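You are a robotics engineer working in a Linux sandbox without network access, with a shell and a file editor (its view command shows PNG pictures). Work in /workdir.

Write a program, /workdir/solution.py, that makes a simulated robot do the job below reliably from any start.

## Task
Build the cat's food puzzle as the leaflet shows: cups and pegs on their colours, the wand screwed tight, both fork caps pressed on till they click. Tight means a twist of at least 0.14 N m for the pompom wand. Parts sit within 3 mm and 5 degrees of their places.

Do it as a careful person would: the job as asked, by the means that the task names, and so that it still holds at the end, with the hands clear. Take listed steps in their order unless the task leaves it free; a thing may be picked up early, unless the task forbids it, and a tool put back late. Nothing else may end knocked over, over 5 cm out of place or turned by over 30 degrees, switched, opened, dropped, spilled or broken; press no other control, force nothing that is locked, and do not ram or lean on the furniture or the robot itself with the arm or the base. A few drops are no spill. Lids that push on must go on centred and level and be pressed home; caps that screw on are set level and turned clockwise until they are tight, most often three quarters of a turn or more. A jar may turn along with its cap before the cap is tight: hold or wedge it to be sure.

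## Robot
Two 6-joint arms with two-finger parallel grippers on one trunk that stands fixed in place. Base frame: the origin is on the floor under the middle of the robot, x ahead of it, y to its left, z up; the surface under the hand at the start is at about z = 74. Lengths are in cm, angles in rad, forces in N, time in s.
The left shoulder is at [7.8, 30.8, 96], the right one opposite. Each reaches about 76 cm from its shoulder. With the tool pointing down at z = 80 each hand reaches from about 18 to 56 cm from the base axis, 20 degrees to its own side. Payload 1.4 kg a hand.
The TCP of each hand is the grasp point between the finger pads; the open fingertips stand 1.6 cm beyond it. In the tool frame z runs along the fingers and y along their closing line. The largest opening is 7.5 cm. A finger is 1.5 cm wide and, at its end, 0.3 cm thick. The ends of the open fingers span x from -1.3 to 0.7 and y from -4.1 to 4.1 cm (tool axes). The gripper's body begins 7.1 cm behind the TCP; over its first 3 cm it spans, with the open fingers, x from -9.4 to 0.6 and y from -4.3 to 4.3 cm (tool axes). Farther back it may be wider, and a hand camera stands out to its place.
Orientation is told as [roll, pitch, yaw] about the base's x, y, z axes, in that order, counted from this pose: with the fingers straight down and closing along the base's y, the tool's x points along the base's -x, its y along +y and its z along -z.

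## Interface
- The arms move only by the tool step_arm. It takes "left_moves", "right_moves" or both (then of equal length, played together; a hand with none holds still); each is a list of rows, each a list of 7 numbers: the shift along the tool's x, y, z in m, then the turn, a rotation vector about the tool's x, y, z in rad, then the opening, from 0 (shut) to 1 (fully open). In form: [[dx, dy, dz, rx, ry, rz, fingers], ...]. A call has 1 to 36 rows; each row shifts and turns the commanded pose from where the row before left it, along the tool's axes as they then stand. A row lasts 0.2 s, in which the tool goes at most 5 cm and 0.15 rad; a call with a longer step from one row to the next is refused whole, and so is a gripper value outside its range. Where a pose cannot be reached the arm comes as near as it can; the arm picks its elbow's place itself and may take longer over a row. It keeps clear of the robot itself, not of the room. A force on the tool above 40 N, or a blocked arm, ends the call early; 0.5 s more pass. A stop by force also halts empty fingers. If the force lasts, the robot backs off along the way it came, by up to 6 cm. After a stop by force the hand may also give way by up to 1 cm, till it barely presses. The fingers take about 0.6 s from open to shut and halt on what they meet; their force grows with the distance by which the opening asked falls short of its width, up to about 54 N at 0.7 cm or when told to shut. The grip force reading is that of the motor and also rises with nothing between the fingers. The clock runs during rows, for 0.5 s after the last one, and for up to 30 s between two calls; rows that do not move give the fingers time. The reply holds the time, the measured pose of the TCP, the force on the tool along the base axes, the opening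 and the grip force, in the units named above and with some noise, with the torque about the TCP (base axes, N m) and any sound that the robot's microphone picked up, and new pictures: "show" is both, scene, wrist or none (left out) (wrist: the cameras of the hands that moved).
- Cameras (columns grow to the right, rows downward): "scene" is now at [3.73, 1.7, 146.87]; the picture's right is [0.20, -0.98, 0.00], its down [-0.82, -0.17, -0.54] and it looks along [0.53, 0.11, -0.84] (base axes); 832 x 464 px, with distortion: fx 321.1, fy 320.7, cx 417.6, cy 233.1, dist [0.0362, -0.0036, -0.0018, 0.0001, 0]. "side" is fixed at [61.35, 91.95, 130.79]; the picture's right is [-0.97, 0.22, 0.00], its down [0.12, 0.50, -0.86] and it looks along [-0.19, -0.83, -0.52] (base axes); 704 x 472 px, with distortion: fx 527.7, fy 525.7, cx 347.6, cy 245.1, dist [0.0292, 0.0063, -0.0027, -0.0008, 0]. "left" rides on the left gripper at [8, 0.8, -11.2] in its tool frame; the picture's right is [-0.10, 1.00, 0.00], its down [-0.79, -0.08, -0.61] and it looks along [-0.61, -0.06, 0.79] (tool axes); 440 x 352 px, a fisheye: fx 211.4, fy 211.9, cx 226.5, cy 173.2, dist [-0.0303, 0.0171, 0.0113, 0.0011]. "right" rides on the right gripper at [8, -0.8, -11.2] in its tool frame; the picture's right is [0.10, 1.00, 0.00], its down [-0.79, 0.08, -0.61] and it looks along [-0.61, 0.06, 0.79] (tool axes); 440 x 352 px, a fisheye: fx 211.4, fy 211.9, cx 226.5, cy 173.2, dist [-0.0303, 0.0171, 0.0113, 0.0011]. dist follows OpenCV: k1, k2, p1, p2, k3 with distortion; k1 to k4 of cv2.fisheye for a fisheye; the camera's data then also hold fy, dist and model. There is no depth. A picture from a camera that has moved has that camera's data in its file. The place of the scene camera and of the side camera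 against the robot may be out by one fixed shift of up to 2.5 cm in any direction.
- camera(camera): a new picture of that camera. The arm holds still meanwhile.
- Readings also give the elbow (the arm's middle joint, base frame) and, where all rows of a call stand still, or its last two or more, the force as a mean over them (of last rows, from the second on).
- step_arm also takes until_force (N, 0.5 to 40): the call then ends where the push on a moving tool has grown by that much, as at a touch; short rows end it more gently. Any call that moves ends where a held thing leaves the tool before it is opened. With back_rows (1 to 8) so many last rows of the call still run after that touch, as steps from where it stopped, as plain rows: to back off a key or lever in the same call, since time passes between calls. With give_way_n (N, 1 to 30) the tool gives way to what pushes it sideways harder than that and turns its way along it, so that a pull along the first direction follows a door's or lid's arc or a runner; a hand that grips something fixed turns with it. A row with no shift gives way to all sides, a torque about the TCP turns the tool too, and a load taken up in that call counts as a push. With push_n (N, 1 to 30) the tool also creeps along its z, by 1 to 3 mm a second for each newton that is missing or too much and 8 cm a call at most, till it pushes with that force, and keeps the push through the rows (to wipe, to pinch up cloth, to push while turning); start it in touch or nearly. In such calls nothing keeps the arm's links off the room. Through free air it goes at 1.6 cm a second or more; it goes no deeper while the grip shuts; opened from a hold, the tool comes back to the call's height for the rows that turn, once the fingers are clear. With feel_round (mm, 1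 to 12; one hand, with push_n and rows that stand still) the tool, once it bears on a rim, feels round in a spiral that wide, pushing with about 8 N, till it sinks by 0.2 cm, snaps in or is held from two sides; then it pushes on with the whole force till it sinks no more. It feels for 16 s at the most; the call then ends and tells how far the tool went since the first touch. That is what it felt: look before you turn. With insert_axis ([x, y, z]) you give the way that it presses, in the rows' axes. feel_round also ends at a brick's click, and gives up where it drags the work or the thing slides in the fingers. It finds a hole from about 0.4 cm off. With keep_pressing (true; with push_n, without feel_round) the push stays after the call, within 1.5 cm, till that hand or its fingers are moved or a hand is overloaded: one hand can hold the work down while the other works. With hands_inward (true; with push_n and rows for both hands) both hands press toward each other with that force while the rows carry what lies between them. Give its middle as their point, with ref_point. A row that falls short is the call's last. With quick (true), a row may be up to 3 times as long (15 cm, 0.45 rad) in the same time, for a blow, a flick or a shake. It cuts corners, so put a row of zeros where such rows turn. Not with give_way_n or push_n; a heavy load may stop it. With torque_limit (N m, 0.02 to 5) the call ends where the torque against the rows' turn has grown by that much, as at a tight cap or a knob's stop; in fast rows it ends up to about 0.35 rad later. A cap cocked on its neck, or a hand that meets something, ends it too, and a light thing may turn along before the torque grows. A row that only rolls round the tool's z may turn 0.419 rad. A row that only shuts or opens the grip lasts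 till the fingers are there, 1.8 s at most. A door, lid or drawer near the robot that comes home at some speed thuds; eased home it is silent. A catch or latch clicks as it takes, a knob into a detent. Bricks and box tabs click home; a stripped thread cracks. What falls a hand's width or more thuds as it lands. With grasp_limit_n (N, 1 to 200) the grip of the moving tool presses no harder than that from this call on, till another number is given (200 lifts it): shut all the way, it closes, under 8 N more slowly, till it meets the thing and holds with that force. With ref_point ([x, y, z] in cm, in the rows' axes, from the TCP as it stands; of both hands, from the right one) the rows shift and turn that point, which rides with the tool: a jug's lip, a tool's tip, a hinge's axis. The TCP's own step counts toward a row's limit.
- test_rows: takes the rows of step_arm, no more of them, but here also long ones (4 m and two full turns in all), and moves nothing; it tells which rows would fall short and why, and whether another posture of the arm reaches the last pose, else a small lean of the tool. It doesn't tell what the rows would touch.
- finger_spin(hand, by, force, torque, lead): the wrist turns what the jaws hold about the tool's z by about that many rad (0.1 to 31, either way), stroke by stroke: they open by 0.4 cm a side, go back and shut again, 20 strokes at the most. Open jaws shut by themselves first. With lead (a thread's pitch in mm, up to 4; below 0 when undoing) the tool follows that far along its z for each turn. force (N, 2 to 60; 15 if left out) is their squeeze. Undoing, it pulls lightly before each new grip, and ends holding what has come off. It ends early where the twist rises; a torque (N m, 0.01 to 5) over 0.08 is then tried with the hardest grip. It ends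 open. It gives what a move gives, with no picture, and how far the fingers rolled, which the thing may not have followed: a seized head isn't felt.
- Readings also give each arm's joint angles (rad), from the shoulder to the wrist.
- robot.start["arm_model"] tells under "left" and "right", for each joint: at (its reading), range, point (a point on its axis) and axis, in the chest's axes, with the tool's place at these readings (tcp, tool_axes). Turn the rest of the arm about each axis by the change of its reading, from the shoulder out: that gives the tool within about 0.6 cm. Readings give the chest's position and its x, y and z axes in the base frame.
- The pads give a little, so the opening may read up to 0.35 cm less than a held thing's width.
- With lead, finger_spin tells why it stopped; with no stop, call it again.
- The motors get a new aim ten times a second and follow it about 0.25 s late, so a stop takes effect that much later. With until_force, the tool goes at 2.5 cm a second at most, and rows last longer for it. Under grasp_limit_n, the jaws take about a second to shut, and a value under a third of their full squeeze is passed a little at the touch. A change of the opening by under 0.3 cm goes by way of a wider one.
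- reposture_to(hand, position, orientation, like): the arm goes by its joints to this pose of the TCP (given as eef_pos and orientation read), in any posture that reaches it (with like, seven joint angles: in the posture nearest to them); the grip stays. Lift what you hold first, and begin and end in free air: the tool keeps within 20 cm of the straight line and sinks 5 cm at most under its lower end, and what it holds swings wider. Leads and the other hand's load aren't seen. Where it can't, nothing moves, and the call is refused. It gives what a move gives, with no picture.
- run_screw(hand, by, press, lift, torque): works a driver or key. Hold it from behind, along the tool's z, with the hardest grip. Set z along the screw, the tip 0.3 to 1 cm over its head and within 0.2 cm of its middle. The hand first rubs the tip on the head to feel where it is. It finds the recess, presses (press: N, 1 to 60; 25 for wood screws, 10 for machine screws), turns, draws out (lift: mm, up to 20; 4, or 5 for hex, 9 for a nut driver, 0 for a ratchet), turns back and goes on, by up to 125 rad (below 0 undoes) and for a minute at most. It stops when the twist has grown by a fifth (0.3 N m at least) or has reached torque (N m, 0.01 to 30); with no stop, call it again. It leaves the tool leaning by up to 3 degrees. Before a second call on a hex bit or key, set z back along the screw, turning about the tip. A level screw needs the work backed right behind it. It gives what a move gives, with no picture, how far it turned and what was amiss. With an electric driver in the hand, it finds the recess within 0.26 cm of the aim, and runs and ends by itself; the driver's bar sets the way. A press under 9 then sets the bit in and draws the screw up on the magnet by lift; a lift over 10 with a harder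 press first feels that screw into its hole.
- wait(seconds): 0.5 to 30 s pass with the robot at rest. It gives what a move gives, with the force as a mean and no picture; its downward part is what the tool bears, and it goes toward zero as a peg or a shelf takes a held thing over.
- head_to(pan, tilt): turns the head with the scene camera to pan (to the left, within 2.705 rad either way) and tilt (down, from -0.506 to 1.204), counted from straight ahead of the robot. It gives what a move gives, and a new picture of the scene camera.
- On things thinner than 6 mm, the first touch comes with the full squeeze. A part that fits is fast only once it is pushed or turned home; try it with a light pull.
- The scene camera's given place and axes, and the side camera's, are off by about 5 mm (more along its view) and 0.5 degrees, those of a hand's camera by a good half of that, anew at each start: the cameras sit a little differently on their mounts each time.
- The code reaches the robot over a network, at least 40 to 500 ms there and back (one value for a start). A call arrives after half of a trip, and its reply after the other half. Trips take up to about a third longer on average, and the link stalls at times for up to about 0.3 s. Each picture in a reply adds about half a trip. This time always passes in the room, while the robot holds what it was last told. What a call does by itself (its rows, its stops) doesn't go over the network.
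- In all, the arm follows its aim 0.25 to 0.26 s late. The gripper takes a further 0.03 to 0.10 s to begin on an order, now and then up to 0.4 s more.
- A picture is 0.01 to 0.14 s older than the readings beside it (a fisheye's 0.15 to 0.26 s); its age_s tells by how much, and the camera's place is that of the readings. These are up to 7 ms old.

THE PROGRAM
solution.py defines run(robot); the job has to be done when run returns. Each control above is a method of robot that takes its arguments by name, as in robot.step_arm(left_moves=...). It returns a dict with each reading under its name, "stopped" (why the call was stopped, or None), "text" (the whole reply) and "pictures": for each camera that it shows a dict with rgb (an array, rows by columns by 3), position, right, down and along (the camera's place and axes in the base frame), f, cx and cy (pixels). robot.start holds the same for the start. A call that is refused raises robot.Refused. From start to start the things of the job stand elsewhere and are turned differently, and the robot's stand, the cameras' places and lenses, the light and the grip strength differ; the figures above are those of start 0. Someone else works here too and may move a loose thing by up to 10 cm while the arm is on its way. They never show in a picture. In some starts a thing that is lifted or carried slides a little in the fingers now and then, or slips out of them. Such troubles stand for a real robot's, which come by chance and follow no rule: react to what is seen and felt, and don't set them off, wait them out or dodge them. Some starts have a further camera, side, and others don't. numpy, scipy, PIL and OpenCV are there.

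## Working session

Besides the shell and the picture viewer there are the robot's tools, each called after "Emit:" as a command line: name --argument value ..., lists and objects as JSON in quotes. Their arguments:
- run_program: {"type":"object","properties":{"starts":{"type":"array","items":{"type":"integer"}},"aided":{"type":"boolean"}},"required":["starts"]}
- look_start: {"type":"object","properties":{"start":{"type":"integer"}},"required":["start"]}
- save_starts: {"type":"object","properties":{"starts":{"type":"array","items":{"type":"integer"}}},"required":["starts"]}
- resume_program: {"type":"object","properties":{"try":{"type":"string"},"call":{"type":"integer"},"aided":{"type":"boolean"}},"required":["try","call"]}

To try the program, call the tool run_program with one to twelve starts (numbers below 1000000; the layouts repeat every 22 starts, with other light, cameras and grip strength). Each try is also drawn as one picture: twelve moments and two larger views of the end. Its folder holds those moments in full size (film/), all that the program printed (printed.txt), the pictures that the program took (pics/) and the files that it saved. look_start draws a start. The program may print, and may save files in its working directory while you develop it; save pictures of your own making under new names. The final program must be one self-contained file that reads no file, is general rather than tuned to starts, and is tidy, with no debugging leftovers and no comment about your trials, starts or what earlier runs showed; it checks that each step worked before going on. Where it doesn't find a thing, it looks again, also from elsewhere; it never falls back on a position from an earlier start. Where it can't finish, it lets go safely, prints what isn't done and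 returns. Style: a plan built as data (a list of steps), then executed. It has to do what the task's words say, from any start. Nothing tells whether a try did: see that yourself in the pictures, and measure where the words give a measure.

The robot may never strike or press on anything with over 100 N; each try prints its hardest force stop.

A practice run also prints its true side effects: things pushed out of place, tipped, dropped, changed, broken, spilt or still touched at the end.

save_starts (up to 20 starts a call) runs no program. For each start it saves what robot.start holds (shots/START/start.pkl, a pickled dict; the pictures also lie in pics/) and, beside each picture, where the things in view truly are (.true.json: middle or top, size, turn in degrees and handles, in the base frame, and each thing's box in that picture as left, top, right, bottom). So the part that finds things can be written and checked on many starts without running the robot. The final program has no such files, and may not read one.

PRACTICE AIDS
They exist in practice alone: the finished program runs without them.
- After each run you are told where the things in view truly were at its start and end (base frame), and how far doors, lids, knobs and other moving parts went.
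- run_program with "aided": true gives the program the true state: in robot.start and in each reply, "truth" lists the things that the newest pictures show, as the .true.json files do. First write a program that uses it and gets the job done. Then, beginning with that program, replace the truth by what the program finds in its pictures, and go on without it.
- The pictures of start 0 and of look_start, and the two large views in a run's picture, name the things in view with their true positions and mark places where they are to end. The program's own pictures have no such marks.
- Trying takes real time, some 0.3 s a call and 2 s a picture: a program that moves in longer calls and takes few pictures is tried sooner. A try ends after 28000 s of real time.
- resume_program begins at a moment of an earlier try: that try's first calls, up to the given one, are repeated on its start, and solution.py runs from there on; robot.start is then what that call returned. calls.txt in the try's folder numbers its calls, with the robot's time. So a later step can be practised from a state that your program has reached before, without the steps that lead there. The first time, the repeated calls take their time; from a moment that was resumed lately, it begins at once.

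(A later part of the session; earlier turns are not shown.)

```bash
cd /workdir; cat src/e_find.py src/f_plan.py
```

```text
# ----------------------------------------------------------------------------- finding things


def resting(kind, R):
    """The pose of a thing that is turned by R and lies on the table, with its middle over the origin."""
    shape = SHAPES[kind]
    return pose(R, np.r_[-(R @ shape.middle)[:2], TABLE - (shape.corners @ R[2]).min()])


UPRIGHT, LYING = np.eye(3), ry(math.pi / 2)
RESTS = {kind: [resting(kind, R) for R in turns] for kind, turns in {
    "wand": [UPRIGHT], "fork": [UPRIGHT, LYING], "drum": [UPRIGHT], "cap": [UPRIGHT], "short peg": [UPRIGHT, LYING],
    "tall peg": [UPRIGHT, LYING], "fence": [UPRIGHT, LYING], "cup": [UPRIGHT, LYING], "lid": [UPRIGHT]}.items()}
ROUND = ("wand", "short peg", "tall peg", "cup", "lid")
CELL = 0.3
AREA = np.stack(np.meshgrid(np.arange(17, 86, CELL), np.arange(-64, 76, CELL), indexing="ij"), -1)


def upright(T):
    return T[2, 2] > 0.95


def table_map(view, height, things):
    """The picture as seen from above at a height over the table, in tones against the table's own."""
    points = np.dstack([AREA, np.full(AREA.shape[:2], TABLE + height)])
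    pixels = view.project(points)
    tones = view.sample(pixels, view.tones, cv2.INTER_LINEAR)
    shown = view.shows(pixels) & ((points - view.eye) @ view.T[:3, 2] > 0)
    bare = (shown & (abs(AREA - (50, 8)) < (26, 52)).all(-1))[::5, ::5]
    bare[bare] = cast(view.eye, unit(points[::5, ::5][bare] - view.eye), things)[1] < 0
    return (tones - np.median(tones[::5, ::5][bare], 0)) * shown[..., None] if bare.any() else tones * 0


def blobs(view, colour, radius, height, count, things):
    """The places where a patch of this colour and about this radius stands out most."""
    tones, wanted = table_map(view, height, things), tone(np.array(COLOURS[colour])) - tone(np.array(COLOURS["table"]))
    along = tones @ unit(wanted)
    like = np.clip(along / norm(wanted), 0, 1) * np.clip(along / (np.linalg.norm(tones, axis=-1) + 0.02), 0, 1) ** 6
    stands_out = cv2.GaussianBlur(like, (0, 0), 0.6 * radius / CELL) - cv2.GaussianBlur(like, (0, 0), 1.3 * radius / CELL)
    peaks = (stands_out == cv2.dilate(stands_out, np.ones((9, 9)))) & (stands_out > 0.02)
    return AREA[peaks][np.argsort(-stands_out[peaks])][:count]


def best_pose(view, thing, things, guesses, spread, tries=60, keep=3):
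    """Tries out guesses of a thing's pose, each within its spread, and fits the likeliest. Returns the best score and pose."""
    probe, rough, fitted = Thing(thing.kind, thing.shape, thing.colour), [], [(0.0, None)]
    things = [t for t in things if t is not thing]
    for guess in guesses:
        probe.T = guess
        weights, score = seek(view, outline(view, probe, things), guess[:3, 3], spread, tries, 3)
        rough.append((score * (1 if upright(guess) else 0.8), nudged(guess, spread @ weights)))
    for _, probe.T in sorted(rough, key=lambda entry: -entry[0])[:keep]:
        fit([view], probe, things, spread, (3, 2))
        fitted.append((shown_well(view, probe, things) * (1 if upright(probe.T) else 0.92), probe.T))
    return max(fitted, key=lambda entry: entry[0])


def ways_to_lie(kind, place, fallen):
    """The poses in which a part may rest on the table at a place."""
    for rest in RESTS[kind] if fallen or "peg" in kind else RESTS[kind][:1]:
        turns = 1 if kind in ROUND and upright(rest) else 8 if upright(rest) else 16
        for k in range(turns):
            yield at(*place, 0, k * math.pi / 8) @ rest


def find_on_table(view, part, things, fallen=False, near=None, within=14.0):
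    """Looks for a part on the table, apart from the other things. Returns the best score and pose."""
    others = [t for t in things if t is not part]
    height = 2.1 if part.kind == "drum" else min(1.1, part.shape.middle[2])
    places = blobs(view, part.colour, min(2.6, 0.7 * part.shape.radius), height, 80, others)
    points = np.c_[places, np.full(len(places), TABLE + height)]
    free = cast(view.eye, unit(points - view.eye), others)[0] > np.linalg.norm(points - view.eye, axis=1) + 0.3
    for other in others:
        free &= other.shape.distance(apply(inv(other.T), points)) > (1.0 if other.kind == part.kind else 0.2)
    free &= np.hypot(places[:, 0] - 6, abs(places[:, 1]) - 30) < 82
    if near is not None:
        free &= np.linalg.norm(places - near[:2], axis=1) < within
    found = [(0.0, None)]
    for place in places[free][:5]:
        spread = level_freedom(0.22 * part.shape.radius, 0.15)
        found.append(best_pose(view, part, others, ways_to_lie(part.kind, place, fallen), spread, keep=4))
        if found[-1][0] > 0.65:
            break
    return max(found, key=lambda entry: entry[0])


def find_base(view, base, parts):
    """Looks for the board or the holder, with the larger parts that stand on it. Returns the best score and pose."""
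    solids = base.shape.solids + [Solid(apply(p.local, p.shape.solids[0].corners), p.colour) for p in parts
                                  if p.carrier is base and p.kind in ("fence", "fork", "drum", "cup")]
    probe, found = Thing(base.kind, Shape(solids, base.shape.patches), base.colour), [(0.0, None)]
    for place in blobs(view, base.colour, 9, 2, 6, []):
        guesses = [at(*place, TABLE, yaw) for yaw in np.arange(0, 2 * math.pi, 12 * DEG)]
        spread = np.c_[level_freedom(2, 0.07), np.r_[0, 0, 0, 1.5 * unit(guesses[0][:3, 3] - view.eye)]]
        score, T = best_pose(view, probe, [], guesses, spread, 150)
        if T is not None:
            guesses = [at(T[0, 3], T[1, 3], TABLE, heading(T) + k * math.pi / 2) for k in range(4)]
            found += [(score, T), best_pose(view, probe, [], guesses, spread * [1, 2, 2, 1], 2000)]
        if max(score for score, _ in found) > 0.65:
            break
    score, T = max(found, key=lambda entry: entry[0])
    return score, None if T is None else at(T[0, 3], T[1, 3], TABLE, heading(T))


def find_leaflet(view, leaflet, things):
    guesses = [at(x, y, TABLE) for x in range(58, 86, 6) for y in range(-24, 41, 8)]
    return best_pose(view, leaflet, things, guesses, level_freedom(3, 0.1), 150)


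# ----------------------------------------------------------------------------- grasps and routes

PLINTH = Thing("plinth", Shape([box((-20, 16.5), 44, (TABLE, 85.6), spacing=9)]), "robot", np.eye(4), True)
TIP, OPEN, LET_GO = 1.6, 7.5, 0.9
SLENDER = ("wand", "fork", "fence", "short peg", "tall peg")


@functools.cache
def hand_balls(side, width):
    """The hand as balls (x, y, z, radius) in the tool's frame."""
    balls = []
    for z in np.arange(TIP - 0.1, -5.3, -0.5):
        thick = np.interp(-z, (-1.6, 0.5, 2.5, 4.4, 5.3), (0.3, 0.6, 1.3, 2.1, 2.9))
        back = np.interp(-z, (-1.6, 0.5, 2.5, 4.4, 5.3), (-0.6, -2.2, -3.8, -6.2, -7.4))
        r = min(0.3, thick / 4)
        balls += [(x, s * (width / 2 + y), z, r) for x in np.linspace(back + r, 0.65 - r, round(1.8 - 1.3 * back))
                  for y in (r, thick - r) for s in (-1, 1)]
    for z, half in ((-5.8, max(4.3, width / 2 + 3)), (-6.7, max(4.3, width / 2 + 3)), (-7.8, 4.3), (-9.4, 4.3)):
        balls += [(x, y, z, 0.5) for x in np.linspace(-8.9, 0.15, 11) for y in np.linspace(0.5 - half, half - 0.5, 10)
                  if z > -6 or abs(y) > half - 0.6 or abs(x + 4.4) > 4.4]
    balls += [(-4.4, 0, z, 3.5) for z in (-11, -13.5, -16, -19)] + [(x, 0, -19.5, 4.0) for x in (-7.5, -10)]
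    balls += [(x, 0.1 * x * SIDE[side], -12.5, 1.1) for x in (0, 1.7, 3.4, 5.1, 6.5)]
    camera = pose(ry(-0.66), (8.8, 0.8 * SIDE[side], -12.2))
    balls += [(*apply(camera, corner), 0.75) for corner in itertools.product((-0.7, 0.7), repeat=3)]
    return np.array(balls, float)


def placed(balls, T):
    return np.c_[apply(T, balls[:, :3]), balls[:, 3]]


def arm_balls(side, T):
    _, elbow, wrist = forward(side, joints(side, T)[0])
    return np.array([(*(wrist + (elbow - wrist) * t), 4.5) for t in (0, 0.15, 0.3, 0.5)])


def clearance(balls, things, most=2.5):
    """The least gap between the balls and the things or the table."""
    gap = min(most, (balls[:, 2] - balls[:, 3]).min() - TABLE)
    low, high = (balls[:, :3] - balls[:, 3:]).min(0), (balls[:, :3] + balls[:, 3:]).max(0)
    for thing in things:
        middle, within = thing.middle, thing.shape.radius + most
        if norm(middle - np.clip(middle, low, high)) < within:
            near = balls[np.linalg.norm(balls[:, :3] - middle, axis=1) - balls[:, 3] < within]
            if len(near):
                gap = min(gap, (thing.shape.distance(apply(inv(thing.T), near[:, :3])) - near[:, 3]).min())
    return gap


@dataclass(eq=False)
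class Grasp:
    """The tool's pose in a part's frame, the width that it holds, how much wider it opens, and what speaks against it.

    across is the part's direction that the shutting fingers bring into line with theirs."""
    G: np.ndarray
    width: float
    play: float
    cost: float = 0.0
    across: np.ndarray = None


def grasps_for(kind):
    def fan(yaw, point, width, play, cost=0.0, tilts=(-30, -15, 0, 10, 20, 30, 37, 44, 50, 55, 60), back=0.5, spin=0, skew=0):
        """Grasps round one closing line. The point lies between the pads, by back nearer to their ends than the TCP."""
        across = rx(np.clip(spin, -30, 30) * DEG) @ tool_axes(yaw * DEG)[:, 1]
        return [Grasp(pose(rx(spin * DEG) @ tool_axes((yaw + skew) * DEG, t * DEG), point) @ at(0, 0, -back), width, play, cost, across)
                for t in tilts]

    def at_tips(point, width, play, tilts=(44, 50, 54, 57, 60, 63)):
        return fan(0, point, width, play, 1.2, tilts, 1.1)

    def when_lying(z, width, tilts=(45, 52, 60, 70, 80, 90, 105, 120)):
        """The fingertips end just short of the table."""
        outs = [(s * t, s * (TIP * math.sin(t * DEG) + 0.6 * abs(math.cos(t * DEG)) - 0.6)) for t in tilts for s in (-1, 1)]
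        return [g for t, out in outs for g in fan(0, (-out, 0, z), width, 1.2, 0.5, (t,), 0)]

    if kind == "wand":
        return fan(0, (0, 0, 11.5), 2.7, 1.8, tilts=(0, 10, 20, 30, 37, 44, 50, 55, 60), back=0.1)
    if kind == "fork":
        return fan(90, (0, 0, 4.7), 1.0, 1.6, 0.2) + fan(0, (0, 0, 5.4), 3.6, 1.4) + fan(0, (0, 0, 6.6), 3.6, 1.2, 0.6)
    if kind == "fence":
        return [g for y in (0, -2.2, 2.2) for g in fan(90, (0, y, 2.9), 0.6, 1.4, 0.3 * abs(y))]
    if kind == "cup":
        return fan(0, (0, 0, 2.7), 4.1, 1.2)
    if kind == "lid":
        return fan(0, (0, 0, 2.5), 1.45, 1.6) + at_tips((0, 0, 2.7), 1.45, 1.6)
    if kind == "cap":
        askew = [g for skew in (-25, 0, 25) for g in fan(90, (0, -1.1, 1.1), 1.6, 2.4, 2.0, (44, 50, 54), 1.0, skew=skew)]
        return fan(0, (0, 0, 1.7), 4.2, 1.2) + fan(90, (0, 0, 1.4), 1.6, 1.4, 0.3) + askew
    if kind == "drum":
        tilts = (-15, 0, 15, 30, 40, 48, 55)
        level = [g for x in (0, -2.6) for g in fan(0, (x, 0, 0), 4.9, 1.6, 0.3 * abs(x), tilts)]
        return level + [g for x in (0, -2.6) for spin in (-37, -30, 30, 37)
                        for g in fan(0, (x, 0, 0), 4.5, 1.2, 0.3 * abs(x) + 0.1 * abs(spin) - 2.5, tilts, 1.3, spin)]
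    z = 3.3 if kind == "short peg" else 5.2
    return fan(0, (0, 0, z), 1.6, 1.4, back=0.2) + at_tips((0, 0, z + 0.5), 1.6, 1.6) + when_lying(z, 1.6)


GRASPS = {kind: grasps_for(kind) for kind in RESTS}


@dataclass(eq=False)
class Seat:
    """A place for a part: its pose on the carrier (none: in the room) and how far it sinks on its way in.

    via holds the shifts and turns, in the seat's own frame, that the part goes through besides; it comes in at the first."""
    local: np.ndarray
    carrier: Thing = None
    depth: float = 0.0
    cost: float = 0.0
    via: tuple = ()

    @property
    def T(self):
        return self.local if self.carrier is None else self.carrier.T @ self.local

    def entry(self, turn):
        return self.T @ self.via[0] @ turn if self.via else raised(self.T @ turn, self.depth + 0.35)


def symmetries(kind, T):
    """The turns that leave a part at this pose as good as it is."""
    if kind in ROUND:
        return np.array([at(0, 0, 0, k * 10 * DEG) for k in range(36)])
    spins = range(-70, 71, 7) if kind == "drum" and T[2, 3] > TABLE + 6 else (0,)
    return np.array([pose(rz(yaw) @ rx(spin * DEG)) for yaw in (0, math.pi) for spin in spins])


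class Choice:
    """The ways in which one hand can hold a part at one seat with given grasps. Obstacles are looked at only on demand."""

    def __init__(self, world, side, kind, seat, grasps, things):
        self.side, self.kind, self.grasps, self.things = side, kind, grasps, things + [PLINTH]
        self.offsets, self.play = world.errors(side)[:6], LET_GO if seat.depth else OPEN
        self.variants = seat.T @ symmetries(kind, seat.T)
        self.tools = self.variants[None] @ np.array([g.G for g in grasps])[:, None]
        self.via = [seat.T @ M @ inv(seat.T) for M in seat.via]
        self.strain = self.strains(np.eye(4))
        self.hindrance = np.full(self.strain.shape, np.nan)

    def strains(self, move):
        """How awkward each way is for the arm if the seat is first moved like this."""
        tools = move @ self.tools
        spare = np.min([room(self.side, move @ M @ self.tools, self.offsets) for M in [np.eye(4), at(0, 0, 4.5)] + self.via], 0)
        lean, slant = np.arccos(np.clip(-tools[..., 2, 2], -1, 1)), abs(tools[..., 2, 1])
        askew = joints(self.side, tools)[0][..., 4:] - (math.pi / 2, 0)
        strain = 4 * np.exp(-np.maximum(spare, 0) / 1.2) + 0.6 * lean**2 + 0.1 * np.sum(askew**2, -1) + slant
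        return np.where((spare > 0.2) & (slant < (0.9 if self.kind == "drum" else 0.2)), strain, np.inf)

    def bounds(self):
        return (self.strain + np.nan_to_num(self.hindrance, posinf=np.inf)).min(1)

    def best(self, extra=0.0, strain=None):
        """The least cost, given an extra cost for each grasp, with the indices of its grasp and its variant."""
        strain = (self.strain if strain is None else strain) + np.reshape(extra, (-1, 1))
        while True:
            costs = strain + np.nan_to_num(self.hindrance, posinf=np.inf)
            g, s = np.unravel_index(costs.argmin(), costs.shape)
            if np.isinf(costs[g, s]) or not np.isnan(self.hindrance[g, s]):
                return costs[g, s], g, s
            grasp, tool = self.grasps[g], self.tools[g, s]
            hand = placed(hand_balls(self.side, round(grasp.width + min(grasp.play, self.play), 1)), tool)
            shut = placed(hand_balls(self.side, round(grasp.width, 1)), tool)
            if np.isfinite(self.strain[g, s]):
                hand = np.vstack([hand, arm_balls(self.side, tool)])
            swept = [hand + (0, 0, h, 0) for h in (0, 1.5, 3.5, 6)] + [placed(shut, M) for M in self.via]
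            gap = clearance(np.vstack(swept), self.things, 1.2)
            self.hindrance[g, s] = 3 * math.exp(-gap / 0.3) if gap > 0.08 else np.inf

    def variant(self, g):
        return self.variants[self.best(np.where(np.arange(len(self.grasps)) == g, 0, np.inf))[2]]


def resting_places(world, part, on_board=True):
    """Where a part can be put down on its way: free holes and slots, and free parts of the table."""
    others = world.things(without=[part])
    seats = [Seat(T, world.holder, HOLDER_TOP - T[2, 3], 1.0) for T in HOLDER_PLACES.get(part.kind.replace("short", "tall"), ())]
    if "peg" in part.kind and on_board:
        seats += [Seat(at(*p, BOARD_TOP - 1.1), world.board, 1.1, 1.0) for holes in PEG_HOLES.values() for p in holes]
    if part.kind == "fork" and on_board:
        seats += [Seat(at(*p, BOARD_TOP - 1.2), world.board, 1.2, 1.0) for p in FORK_SLOTS]
    seats = [s for s in seats if all(norm(t.T[:3, 3] - s.T[:3, 3]) > 1.5 for t in world.parts if t.T is not None)]
    spots = np.array([(x, y, TABLE + 1) for x in range(27, 62, 3) for y in range(-42, 52, 3)], float)
    gaps = np.min([t.shape.distance(apply(inv(t.T), spots)) for t in others], 0) - min(part.shape.radius, 5.5)
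    rests = RESTS[part.kind] if "peg" in part.kind and not upright(part.T) else RESTS[part.kind][:1]
    taken = []
    for i in np.argsort(abs(spots[:, 1]) - 5 * np.minimum(gaps, 4)):
        if gaps[i] > 1.5 and all(norm(spots[i] - p) > 8 for p in taken) and len(taken) < 16:
            taken.append(spots[i])
            for rest in rests:
                topples = upright(rest) and part.kind in SLENDER
                yaws = (0,) if part.kind in ROUND and upright(rest) else range(0, 180 if upright(rest) else 360, 30)
                seats += [Seat(at(*spots[i, :2], 0, yaw * DEG) @ rest, cost=1.0 + 3 * topples + 3 / gaps[i]) for yaw in yaws]
    return seats


@dataclass
class Leg:
    """One carry: the hand, its grasp, the turn of the part's frame that the grasp refers to, and where the part goes."""
    side: str
    grasp: Grasp
    turn: np.ndarray
    seat: Seat


def route(world, part, goal, shunned=(), carries=(1, 2, 3), on_board=True):
    """The cheapest way to bring a part to its seat in so many carries: its cost and its legs."""
    grasps, things = GRASPS[part.kind], world.things(without=[part])
    seats, choices = [Seat(part.T), goal], []
    penalty = np.array([[g.cost + 2 * shunned.count((side, g)) for g in grasps] for side in SIDE]).ravel()
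    best = (np.inf, [])
    for count in carries:
        if best[0] < 3.0 * count - 1:
            break
        if count > 1 and len(seats) == 2:
            seats += resting_places(world, part, on_board)
        choices += [[Choice(world, side, part.kind, seat, grasps, things) for side in SIDE] for seat in seats[len(choices):]]
        table = np.array([np.concatenate([c.bounds() for c in pair]) for pair in choices])
        stay = np.array([np.inf, np.inf] + [seat.cost for seat in seats[2:]])
        while True:
            first, last = (table + table[0] + penalty).min(1) + stay, (table + table[1] + penalty).min(1) + stay
            if count == 1:
                stops = []
            elif count == 2:
                stops = [np.argmin(first + last - np.where(np.isinf(stay), 0, stay))]
            else:
                a, b = np.argsort(first)[:30], np.argsort(last)[:30]
                middle = (table[a, None] + table[b] + penalty).min(2)
                i, j = np.unravel_index((first[a, None] + last[b] + middle).argmin(), middle.shape)
                stops = [a[i], b[j]]
            path, total, legs, before = [0, *stops, 1], stay[stops].sum(), [], table.copy()
            for start, end in zip(path, path[1:]):
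                costs = before[start] + before[end] + penalty
                total += costs.min()
                hand, g = divmod(costs.argmin(), len(grasps))
                for node in (end, start):
                    variant = choices[node][hand].variant(g)
                    table[node, costs.argmin()] = choices[node][hand].bounds()[g]
                legs.append(Leg(list(SIDE)[hand], grasps[g], inv(seats[start].T) @ variant, seats[end]))
            if total >= best[0]:
                break
            if np.array_equal(table, before):
                best = (total, legs)
                break
    return best


# ----------------------------------------------------------------------------- where the board should lie

BOARD_GYRATION = 10.5
PINCHES = [Seat(at(u, -9.6, BOARD_TOP + 0.15, math.pi)) for u, _ in CUP_WELLS.values()]
PINCH_GRASPS = [Grasp(pose(tool_axes(0, t * DEG)) @ at(0, 0, -0.5), 1.8, 1.8) for t in (0, 10, 20, 30)]


def dragged(T, point, shift, steps=8):
    """The poses that a sliding board goes through when one of its points is pulled straight by shift."""
    way = [T]
    for _ in range(steps):
        lever, d = way[-1][:3, :3] @ point * (1, 1, 0), np.r_[shift / steps, 0]
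        turn = np.cross(lever, d) / (BOARD_GYRATION**2 + lever @ lever)
        way.append(shifted(turned(way[-1], turn, apply(way[-1], point)), d))
    return way


def sweeps_clear(world, way):
    """Whether the board can slide through these poses without meeting anything."""
    board = world.board
    others = [t for t in world.things(without=[board]) + [PLINTH] if t.carrier is not board]
    corners = np.concatenate([apply(t.T, s.points[::3]) for t in others for s in t.shape.solids])
    corners = corners[corners[:, 2] < TABLE + BOARD_TOP] * (1, 1, 0) + (0, 0, TABLE - 1)
    gaps = [np.max(abs(apply(inv(T), corners)[:, :2]) - (16, 10.5), 1) for T in way]
    edges = np.concatenate([apply(T, board.shape.corners) for T in way])
    return edges[:, 0].min() > 20 and np.all(np.array(gaps) > np.minimum(gaps[0] - 0.15, np.linspace(0.8, 1.8, len(way))[:, None]))


def best_drag(world, jobs):
    """How to drag the board so that the jobs, each a part's kind with its alternative seats, get easier.

    Returns the hand, the tool's pose in the board's frame and the board's way, or nothing if it had best stay."""
    board, things, rows = world.board, [world.board], []
    for kind, seats in jobs:
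        grasps = GRASPS[kind]
        fetch = np.min([[Choice(world, side, kind, Seat(p.T), grasps, []).bounds() for side in SIDE] for p in world.parts if p.kind == kind], 0)
        extra = np.minimum(fetch - fetch.min(), 4.0 if kind in ("fence", "wand") else 1.0) if np.isfinite(fetch.min()) else np.zeros(fetch.shape)
        rows.append([(Choice(world, side, kind, seat, grasps, things), e + [g.cost for g in grasps]) for side, e in zip(SIDE, extra) for seat in seats])
        things = things + [Thing(kind, SHAPES[kind], "wood", seats[0].T)]

    def burden(T):
        move = T @ inv(board.T)
        return sum(min(15, *(choice.best(extra, choice.strains(move))[0] for choice, extra in row)) ** 1.3 for row in rows)

    options = [(burden(board.T) - 2.5, None)]
    for pinch in PINCHES:
        for length, direction in itertools.product((3, 5, 7.5, 10, 13), circle(1, 12)):
            way = dragged(board.T, pinch.local[:3, 3], length * direction)
            if sweeps_clear(world, way):
                moved = between(board.T, way[-1])
                options.append((burden(way[-1]) + 0.3 * norm(moved[3:]) + 0.05 * abs(moved[2]) / DEG, (pinch, way)))
    for _, drag in sorted(options, key=lambda entry: entry[0]):
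        if drag is None:
            break
        pinch, way = drag
        via = [inv(board.T @ pinch.local) @ T @ pinch.local for T in way[2::2]]
        seat, near = Seat(pinch.local, board, via=via), world.things(without=[board])
        choices = [Choice(world, side, "board", seat, PINCH_GRASPS, near) for side in SIDE]
        (cost, g, s), choice = min(((c.best(), c) for c in choices), key=lambda entry: entry[0][0])
        if cost < 3.5:
            return choice.side, inv(board.T) @ choice.tools[g, s], way
```

```bash
cd /workdir; cat src/g_arm.py src/h_cell.py
```

```text
# ----------------------------------------------------------------------------- arms

JOINT_PLAY = np.array([0.12, 0.05, 0.05, 0.06, 0.08, 0.08]) * DEG
SQUEEZE = {"cup": 28, "lid": 30, "drum": 35, "wand": 42}
FULL_SQUEEZE = 200


class Trouble(Exception):
    """A move did not go as it should."""


class Changed(Trouble):
    """Things are not as they were when the move was planned, but it is known how they are."""


def line_of(A, B, shift, turn):
    """Poses from A, which is left out, to B, in steps no longer than these."""
    twist = between(A, B)
    n = max(1, math.ceil(norm(twist[3:]) / shift), math.ceil(norm(twist[:3]) / turn))
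    return [nudged(A, twist * (i + 1) / n) for i in range(n)]


class Arm:
    """One arm with its gripper and camera. Its methods take and give true poses; aim and told are in the robot's own terms.

    held is the part in the fingers, grip its pose in the tool's frame, and taken that pose as it was after the last slide.
    The arm is adrift while its aim is known only roughly."""

    def __init__(self, robot, world, side):
        self.robot, self.world, self.side = robot, world, side
        self.heard, self.bias, self.adrift = "", np.zeros(6), False
        self.note(robot.start)
        self.aim, self.opening = self.told, self.width
        self.held, self.grip, self.taken = None, None, None
        self.camera = pose(rot(rotvec((inv(self.told) @ View(robot.start["pictures"][side]).given)[:3, :3])), (8, 0.8 * SIDE[side], -11.1))
        self.park = pose(tool_axes(45 * DEG * SIDE[side]), (22, 50 * SIDE[side], 99))

    def note(self, reply):
        self.reply = reply
        self.told = pose(Rotation.from_euler("xyz", reply[self.side + "_orientation"]).as_matrix() @ DOWN, reply[self.side + "_eef_pos"])
        self.q = np.delete(reply[self.side + "_joint angles"], 2)
        self.width = reply[self.side + "_grip_width"]
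        self.force, self.torque = np.array(reply[self.side + "_force"]), np.array(reply[self.side + "_wrist_torque"])
        self.heard += str(reply.get("heard") or "")

    def mount(self, x=None):
        return nudged(self.camera, self.world.errors(self.side, x)[10:])

    def tool(self, x=None):
        """Where the tool is, by the readings."""
        return forward(self.side, sagged(self.q, self.world.errors(self.side, x)))[0] @ inv(forward(self.side, self.q)[0]) @ self.told

    def where(self):
        """Where the tool is, by the readings and the last picture."""
        return nudged(self.tool(), self.bias)

    def load(self):
        return self.where() @ self.grip

    def target(self):
        """Where the tool is told to be."""
        return forward(self.side, sagged(joints(self.side, self.aim)[0], self.world.errors(self.side)))[0]

    def lag(self):
        return (self.target() - self.tool())[:3, 3]

    def order(self, T):
        q = true = joints(self.side, T)[0]
        for _ in range(3):
            q = q + true - sagged(q, self.world.errors(self.side))
        return forward(self.side, np.clip(q, JOINT_RANGE[:, 0] + (0, 0, FOREARM_BEND, 0, 0, 0), JOINT_RANGE[:, 1]))[0]

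    def room(self, T):
        return room(self.side, T, self.world.errors(self.side)[:6])

    def move(self, *poses, opening=None, still=0, pace=3.5, look=False, **options):
        """Goes through the poses in straight lines, pace cm a row, then stands still. Returns why it was stopped, if it was."""
        self.opening = self.opening if opening is None else opening
        fingers, start, aims = float(np.clip(self.opening / OPEN, 0, 1)), self.target(), [self.aim]
        for end in poses:
            for T in line_of(start, end, pace, pace / 30):
                aims += line_of(aims[-1], self.order(T), 4.8, 0.14)
            start = end
        aims += [aims[-1]] * (still + 2 * look)
        steps = [inv(a) @ b for a, b in zip(aims, aims[1:])]
        rows = [[*(step[:3, 3] / 100).tolist(), *rotvec(step[:3, :3]).tolist(), fingers] for step in steps]
        for i in range(0, len(rows), 36):
            last = i + 36 >= len(rows)
            self.note(self.robot.step_arm(**{self.side + "_moves": rows[i:i + 36]}, show="wrist" if look and last else "none", **options))
            self.aim = aims[-1] if last else aims[i + 36]
            if self.reply["stopped"] or "push_n" in options:
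                self.aim, self.adrift = raised(self.told, -0.06 * options.get("push_n", 0)), True
                break
        if self.held is not None and self.opening == 0 and self.width < 0.25:
            part, self.held = self.held, None
            self.world.lose(part, self.tool() @ self.grip)
            raise Trouble(f"the {part.kind} slipped out of the fingers")
        return self.reply["stopped"]

    def shift(self, d, pace=0.3, **options):
        return self.move(shifted(self.target(), d), pace=pace, **options)

    def settle(self, T, within=0.07):
        """Brings the tool, or the part that it holds, to a pose by the readings: soft joints stop a little short of their aim.

        Returns whether it had to move."""
        frame, reply = np.eye(4) if self.held is None else self.grip, self.reply
        for _ in range(5):
            miss = between(self.where() @ frame, T)
            if norm(miss[3:5]) < within and abs(miss[5]) < 0.15 and norm(miss[:3]) < 1.0 * DEG:
                break
            aim = nudged(self.target() @ frame, miss * (1.0 if norm(miss[3:]) > 0.5 else 0.85))
            if norm((aim - T)[:3, 3]) > 1.2 + self.adrift or self.move(aim @ inv(frame), pace=0.8):
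                break
        return self.reply is not reply

    def bear_down(self, lag, over=None):
        """Lowers the held part until the tool trails its aim by lag, all the while steering it over a pose."""
        free = self.lag()[2]
        for _ in range(9):
            spare = lag - (free - self.lag()[2])
            if spare < 0.15 or self.force[2] > 22 * lag:
                break
            aside = np.zeros(2) if over is None else np.clip(0.6 * (over - self.load())[:2, 3], -0.15, 0.15)
            if self.shift(np.r_[aside, -min(spare, 0.75)]):
                break

    def ease(self):
        """Takes the strain off the arm, without moving the tool."""
        self.move(nudged(self.tool(), 0.15 * between(self.tool(), self.target())), pace=1.0)

    def resync(self):
        """In free air, sets the robot's aim anew."""
        self.aim = self.told
        if clearance(self.balls(self.target()), self.obstacles()) < 0.7:
            return
        try:
            self.note(self.robot.reposture_to(hand=self.side, position=self.aim[:3, 3].tolist(), like=list(self.reply[self.side + "_joint angles"]),
                                              orientation=Rotation.from_matrix(self.aim[:3, :3] @ DOWN).as_euler("xyz").tolist()))
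            self.adrift = False
        except self.robot.Refused:
            pass

    def surroundings(self, tool):
        """What the hand's camera may see, the hand and its load included."""
        if self.held is not None:
            self.held.put(tool @ self.grip)
        return self.world.things() + gripper(tool, self.width)

    def look(self, base=None, search=False):
        """The hand camera's picture at this place, with its pose fitted to the board and the holder, and the tool's pose by it.

        A base that is named must show where it is thought to be, or near by."""
        if self.side not in (self.reply.get("pictures") or {}):
            self.move(look=True)
        world, view = self.world, View(self.reply["pictures"][self.side])
        J = slopes(lambda q: forward(self.side, q)[0] @ self.camera, self.q) * JOINT_PLAY
        bent = 1 + max(0.0, norm(self.force) - 3)
        wobble = J @ J.T + np.diag([5e-4 * bent] * 3 + [0.03 * bent] * 3) ** 2
        ahead = apply(self.tool(), (-3, 0, 4))
        anchors = sorted(world.bases, key=lambda t: (t is not base, t.shape.distance(apply(inv(t.T), ahead))))
        for slack in (0.02, 0.8):
            if base is not None:
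                world.loosen(base, slack, slack / 16)
            view.good, shown = world.absorb(view, lambda x: self.tool(x) @ self.mount(x), wobble, anchors,
                                            self.surroundings(self.tool()), search or slack > 0.1)
            if base is None or view.good > 0.35 * shown or shown < 25:
                break
        else:
            raise Trouble(f"the {base.kind} is not where it was")
        view.tool = view.T @ inv(self.mount())
        view.things = self.surroundings(view.tool)
        self.bias = between(self.tool(), view.tool)
        return view

    def look_at_fingers(self):
        """Learns from the open fingers how the camera sits on the hand."""
        view, tool = View(self.reply["pictures"][self.side]), self.tool()
        hand = gripper(tool, self.width, vague=False)
        self.world.absorb(view, lambda x: tool @ self.mount(x), np.diag([2e-4] * 3 + [0.01] * 3) ** 2, hand[:2], self.world.things() + hand, True)

    def look_at_load(self, view):
        """Measures how the held part sits in the fingers; returns whether it has slid between the pads."""
        part, R, tcp, found = self.held, view.tool[:3, :3], view.tool[:3, 3], []
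        for slid, shift, turn in ((False, 0.09, 0.03), (True, 0.5, 0.2)):
            part.T = view.tool @ self.taken
            spread = block_diag(R * (0.008, turn, 0.008), R * (shift, 0.04, shift))
            if slid:
                twist = spread @ seek(view, outline(view, part, view.things), tcp, spread)[0]
                part.T = shifted(turned(part.T, twist[:3], tcp), twist[3:])
            spread[3:] += np.cross(spread[:3].T, part.T[:3, 3] - tcp).T
            if part.kind == "drum":
                spread = np.c_[spread, np.r_[0.1 * part.T[:3, 0], 0, 0, 0]]
            fit([view], part, view.things, spread, (4, 2.5, 2))
            good, shown = support(view, part, view.things)
            found.append((good - 0.3 * shown - slid * (4 + 0.12 * shown), slid, part.T))
        _, slid, part.T = max(found, key=lambda entry: entry[0])
        self.grip = inv(view.tool) @ part.T
        return slid

    def balls(self, T):
        balls = [placed(hand_balls(self.side, round(max(self.opening, self.width), 1)), T), arm_balls(self.side, T)]
        if self.held is not None:
            corners = self.held.shape.corners[::1 + len(self.held.shape.corners) // 50]
            balls.append(np.c_[apply(T @ self.grip, corners), np.full(len(corners), 0.3)])
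        return np.vstack(balls)

    def obstacles(self):
        return self.world.things(without=[self.held]) + [PLINTH]

    def way_up(self, T, level):
        """Poses from T up to a level: straight up while the arm can, then from the shoulder."""
        way = [T]
        while T[2, 3] < level - 0.1 and len(way) < 30:
            above = raised(T, min(2.0, level - T[2, 3]))
            T = above if self.room(above) > min(0.2, self.room(T)) else forward(self.side, joints(self.side, T)[0] - (0, 0.035, 0, 0, 0, 0))[0]
            way.append(T)
        return way

    def rise(self, h, **options):
        return self.move(*self.way_up(self.target(), self.target()[2, 3] + h)[1:], **{"pace": 1.0, **options})

    def travel(self, T, **options):
        """Goes to a pose by a way that is clear of all things."""
        things, ways = self.obstacles(), []
        if self.adrift or norm(self.lag()) > 1.2:
            self.resync()
        start, self.bias = self.target(), np.zeros(6)
        for level in min(start[2, 3], T[2, 3]) + np.arange(0, 31, 3):
            up, down = self.way_up(start, level), self.way_up(T, level)
            a, b = joints(self.side, up[-1])[0], joints(self.side, down[-1])[0]
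            across = [forward(self.side, q)[0] for q in np.linspace(a, b, 2 + int(abs(b - a).max() / 0.035))]
            gap = min(clearance(self.balls(P), things) for P in across)
            ways.append((gap, up[1:] + across[1::2][:-1] + down[::-1]))
            if gap > 2.2:
                break
        gap, way = max(ways, key=lambda entry: entry[0])
        if gap < 0.5:
            raise Trouble("there is no clear way for the arm")
        if self.move(*way, **options):
            raise Trouble("the arm was stopped on its way")

    def viewpoint(self, point, unlike=None):
        """A pose from which the camera sees a point well, if need be from another side than an earlier picture did, and its cost."""
        ahead, things, options = math.atan2(*(point - arm_base(self.side))[1::-1]), self.obstacles(), []
        for high, back, tilt, aside in itertools.product((11, 15, 19, 22), (9, 13, 18), (0, 15, 30), (0, -0.5, 0.5, -0.9, 0.9)):
            yaw = ahead + aside
            T = pose(tool_axes(yaw, tilt * DEG), (point[0] - back * math.cos(yaw), point[1] - back * math.sin(yaw), TABLE + high))
            eye = T @ self.camera
            sight = point - eye[:3, 3]
            same = 0 if unlike is None else max(0, 0.8 - angle(sight[:2], (point - unlike.eye)[:2]))
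            options.append((norm(sight) + 25 * abs(angle(sight, eye[:3, 2]) - 0.3) + 4 * abs(aside) + 40 * same, T))
        for cost, T in sorted(options, key=lambda entry: entry[0]):
            eye = (T @ self.camera)[:3, 3]
            if self.room(T) > 1.5 and clearance(self.balls(T), things) > 2.2:
                if cast(eye, unit(point - eye)[None], things + gripper(T, self.width), 0.8)[0][0] > norm(point - eye) - 3:
                    return cost, T
        return np.inf, None


# ----------------------------------------------------------------------------- looking round

KIT = ([("wand", "fork")] + [("fork", "fork")] * 2 + [("fence", "teal")] * 3 + [("tall peg", "orange")] * 3 + [("drum", "purple")]
       + [("cup", colour) for colour in CUP_WELLS] + [("lid", "white")] * 3 + [("cap", "black")] * 2 + [("short peg", "green")] * 2)
HEAD_POSES = [(0.15, 0.95), (0.5, 0.85), (-0.25, 0.85)]
SURE = 0.5


class Cell:
    """The robot with its two arms and what it knows of the table."""

    def __init__(self, robot):
        self.robot, self.world = robot, World()
        self.arms = {side: Arm(robot, self.world, side) for side in SIDE}
        self.shunned = []
        for kind, colour in KIT:
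            part = Thing(kind, SHAPES[kind], colour)
            if kind in HOLDER_PLACES:
                part.carrier, part.local = self.world.holder, HOLDER_PLACES[kind][sum(p.kind == kind for p in self.world.parts)]
            self.world.parts.append(part)

    def loaded_arm(self):
        return next((arm for arm in self.arms.values() if arm.held is not None), None)

    def park(self, but=None):
        for arm in self.arms.values():
            if arm is not but and norm(between(arm.target(), arm.park)[3:]) > 6:
                arm.travel(arm.park)
                arm.surroundings(arm.tool())

    def anchor(self, view, base):
        """Fits a head picture's pose to the board and the holder. Returns whether this one shows where it is thought to be."""
        world = self.world
        good, shown = world.absorb(view, lambda x: nudged(view.given, world.errors("head", x)), np.diag([1e-3] * 3 + [0.05] * 3) ** 2,
                                   sorted(world.bases, key=lambda t: t is not base), world.things(), True)
        return good > 0.35 * shown

    def head_view(self, pan, tilt):
        """A head picture with its pose. A base that doesn't show in its place is looked for anew."""
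        world, view = self.world, View(self.robot.head_to(pan=pan, tilt=tilt)["pictures"]["scene"])
        for base in (world.board, world.holder):
            if base.T is None or not self.anchor(view, base):
                score, T = find_base(view, base, world.parts)
                if score > 0.3:
                    world.loosen(base, 1.5, 0.05, T)
                    self.anchor(view, base)
        return view

    def survey(self):
        """Finds everything on the table, and learns the errors of arms and cameras."""
        world = self.world
        for arm in self.arms.values():
            arm.move(*arm.way_up(arm.target(), 98)[1:], opening=OPEN, still=1)
        self.park()
        for pan, tilt in HEAD_POSES:
            view = self.head_view(pan, tilt)
            if len(world.bases) == 2:
                break
        else:
            raise Trouble("the board or the holder is not to be seen")
        world.leaflet.T = find_leaflet(view, world.leaflet, world.things())[1]
        for arm in self.arms.values():
            self.calibrate(arm)
        view = self.head_view(*HEAD_POSES[0])
        world.leaflet.T = find_leaflet(view, world.leaflet, world.things())[1]
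        self.find_missing(view, RESTS)

    def calibrate(self, arm):
        """Looks at the board from several postures, high above everything."""
        s, base, middle = SIDE[arm.side], arm_base(arm.side), self.world.board.middle
        ahead = math.atan2(*(middle - base)[1::-1])
        own = np.array([36, 38 * s, 0])
        for tilt, yaw, back in ((20, ahead - 0.7 * s, 14), (0, ahead, 14), (40, ahead, 9), (20, ahead + 0.7 * s, 14),
                                (15, math.atan2(*(middle - own)[1::-1]), norm((middle - own)[:2]))):
            T = pose(tool_axes(yaw, tilt * DEG), (middle[0] - back * math.cos(yaw), middle[1] - back * math.sin(yaw), 94))
            for _ in range(30):
                if arm.room(T) < 2:
                    T = shifted(T, unit(((30, 30 * s, 0) - T[:3, 3]) * (1, 1, 0)))
            arm.travel(T, look=True)
            arm.look_at_fingers()
            arm.look(self.world.board, search=True)
        arm.travel(arm.park)

    def close_view(self, point, base=None, unlike=None):
        """A picture of a place from near by, taken by a free hand; nothing if none can see it."""
        options = [(*arm.viewpoint(np.asarray(point, float), unlike), arm) for arm in self.arms.values() if arm.held is None]
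        cost, T, arm = min(options, key=lambda entry: entry[0])
        if cost < 70:
            self.park(but=arm)
            arm.travel(T, opening=OPEN, look=True)
            return arm.look(base, search=True)

    def find_missing(self, view, wanted):
        """Looks for the parts whose place isn't known: in a head picture, then from near by, and for the wanted kinds all over the table."""
        world, scores = self.world, {}
        for part in [p for p in world.parts if p.T is None]:
            near = world.last_seen.get(part)
            score, T = find_on_table(view, part, world.things(), near is not None, near)
            if score < SURE and near is not None:
                score, T = max((score, T), find_on_table(view, part, world.things(), True), key=lambda entry: entry[0])
            part.put(T if score > 0.2 else None)
            scores[part] = score
        for part, score in scores.items():
            if score < SURE or part in world.last_seen or "peg" in part.kind:
                if not self.search(part, score < SURE and part.kind in wanted) and score < SURE:
                    part.put(None)

    def search(self, part, everywhere):
        world = self.world
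        leads = ([] if part.T is None else [part.middle]) + ([world.last_seen[part]] if part in world.last_seen else [])
        spots = [np.array([x, y]) for x in (32, 50, 66) for y in (-42, -18, 6, 30, 54) if everywhere]
        spots.sort(key=lambda p: norm(p - (leads[-1][:2] if leads else (50, -30 if "peg" in part.kind else 50))))
        for point in leads + spots:
            view = self.close_view((*point[:2], TABLE + 1))
            if view is not None:
                score, T = find_on_table(view, part, view.things, True, point, 18)
                if score > 0.45:
                    part.put(T)
                    if "peg" in part.kind:
                        self.look_from_aside(part, view)
                    return True
        return False

    def look_from_aside(self, peg, first):
        """A peg that stands looks like one that lies pointing away: a second picture tells them apart."""
        if angle((peg.T[:3, 2] * (1, 1, 0)), (peg.middle - first.eye) * (1, 1, 0)) < 0.6 or upright(peg.T):
            second = self.close_view(peg.middle, unlike=first)
            if second is not None:
                found = [peg.T, find_on_table(second, peg, second.things, True, peg.middle, 6)[1]]
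                spread = level_freedom(0.5, 0.05)
                peg.put(max((T for T in found if T is not None),
                            key=lambda T: sum(best_pose(view, peg, view.things, [T], spread, 300)[0] for view in (first, second))))

    def review(self, wanted=()):
        """Parks the arms and looks whether the loose parts are still in their places."""
        world = self.world
        self.park()
        view = self.head_view(*HEAD_POSES[0])
        for part in world.parts:
            if part.T is not None and part.carrier is None and all(part is not arm.held for arm in self.arms.values()):
                if len(outline(view, part, world.things()).points) > 12:
                    if best_pose(view, part, world.things(), [part.T], level_freedom(0.5, 0.03), 200)[0] < 0.25:
                        world.lose(part, part.T)
        self.find_missing(view, wanted)
```

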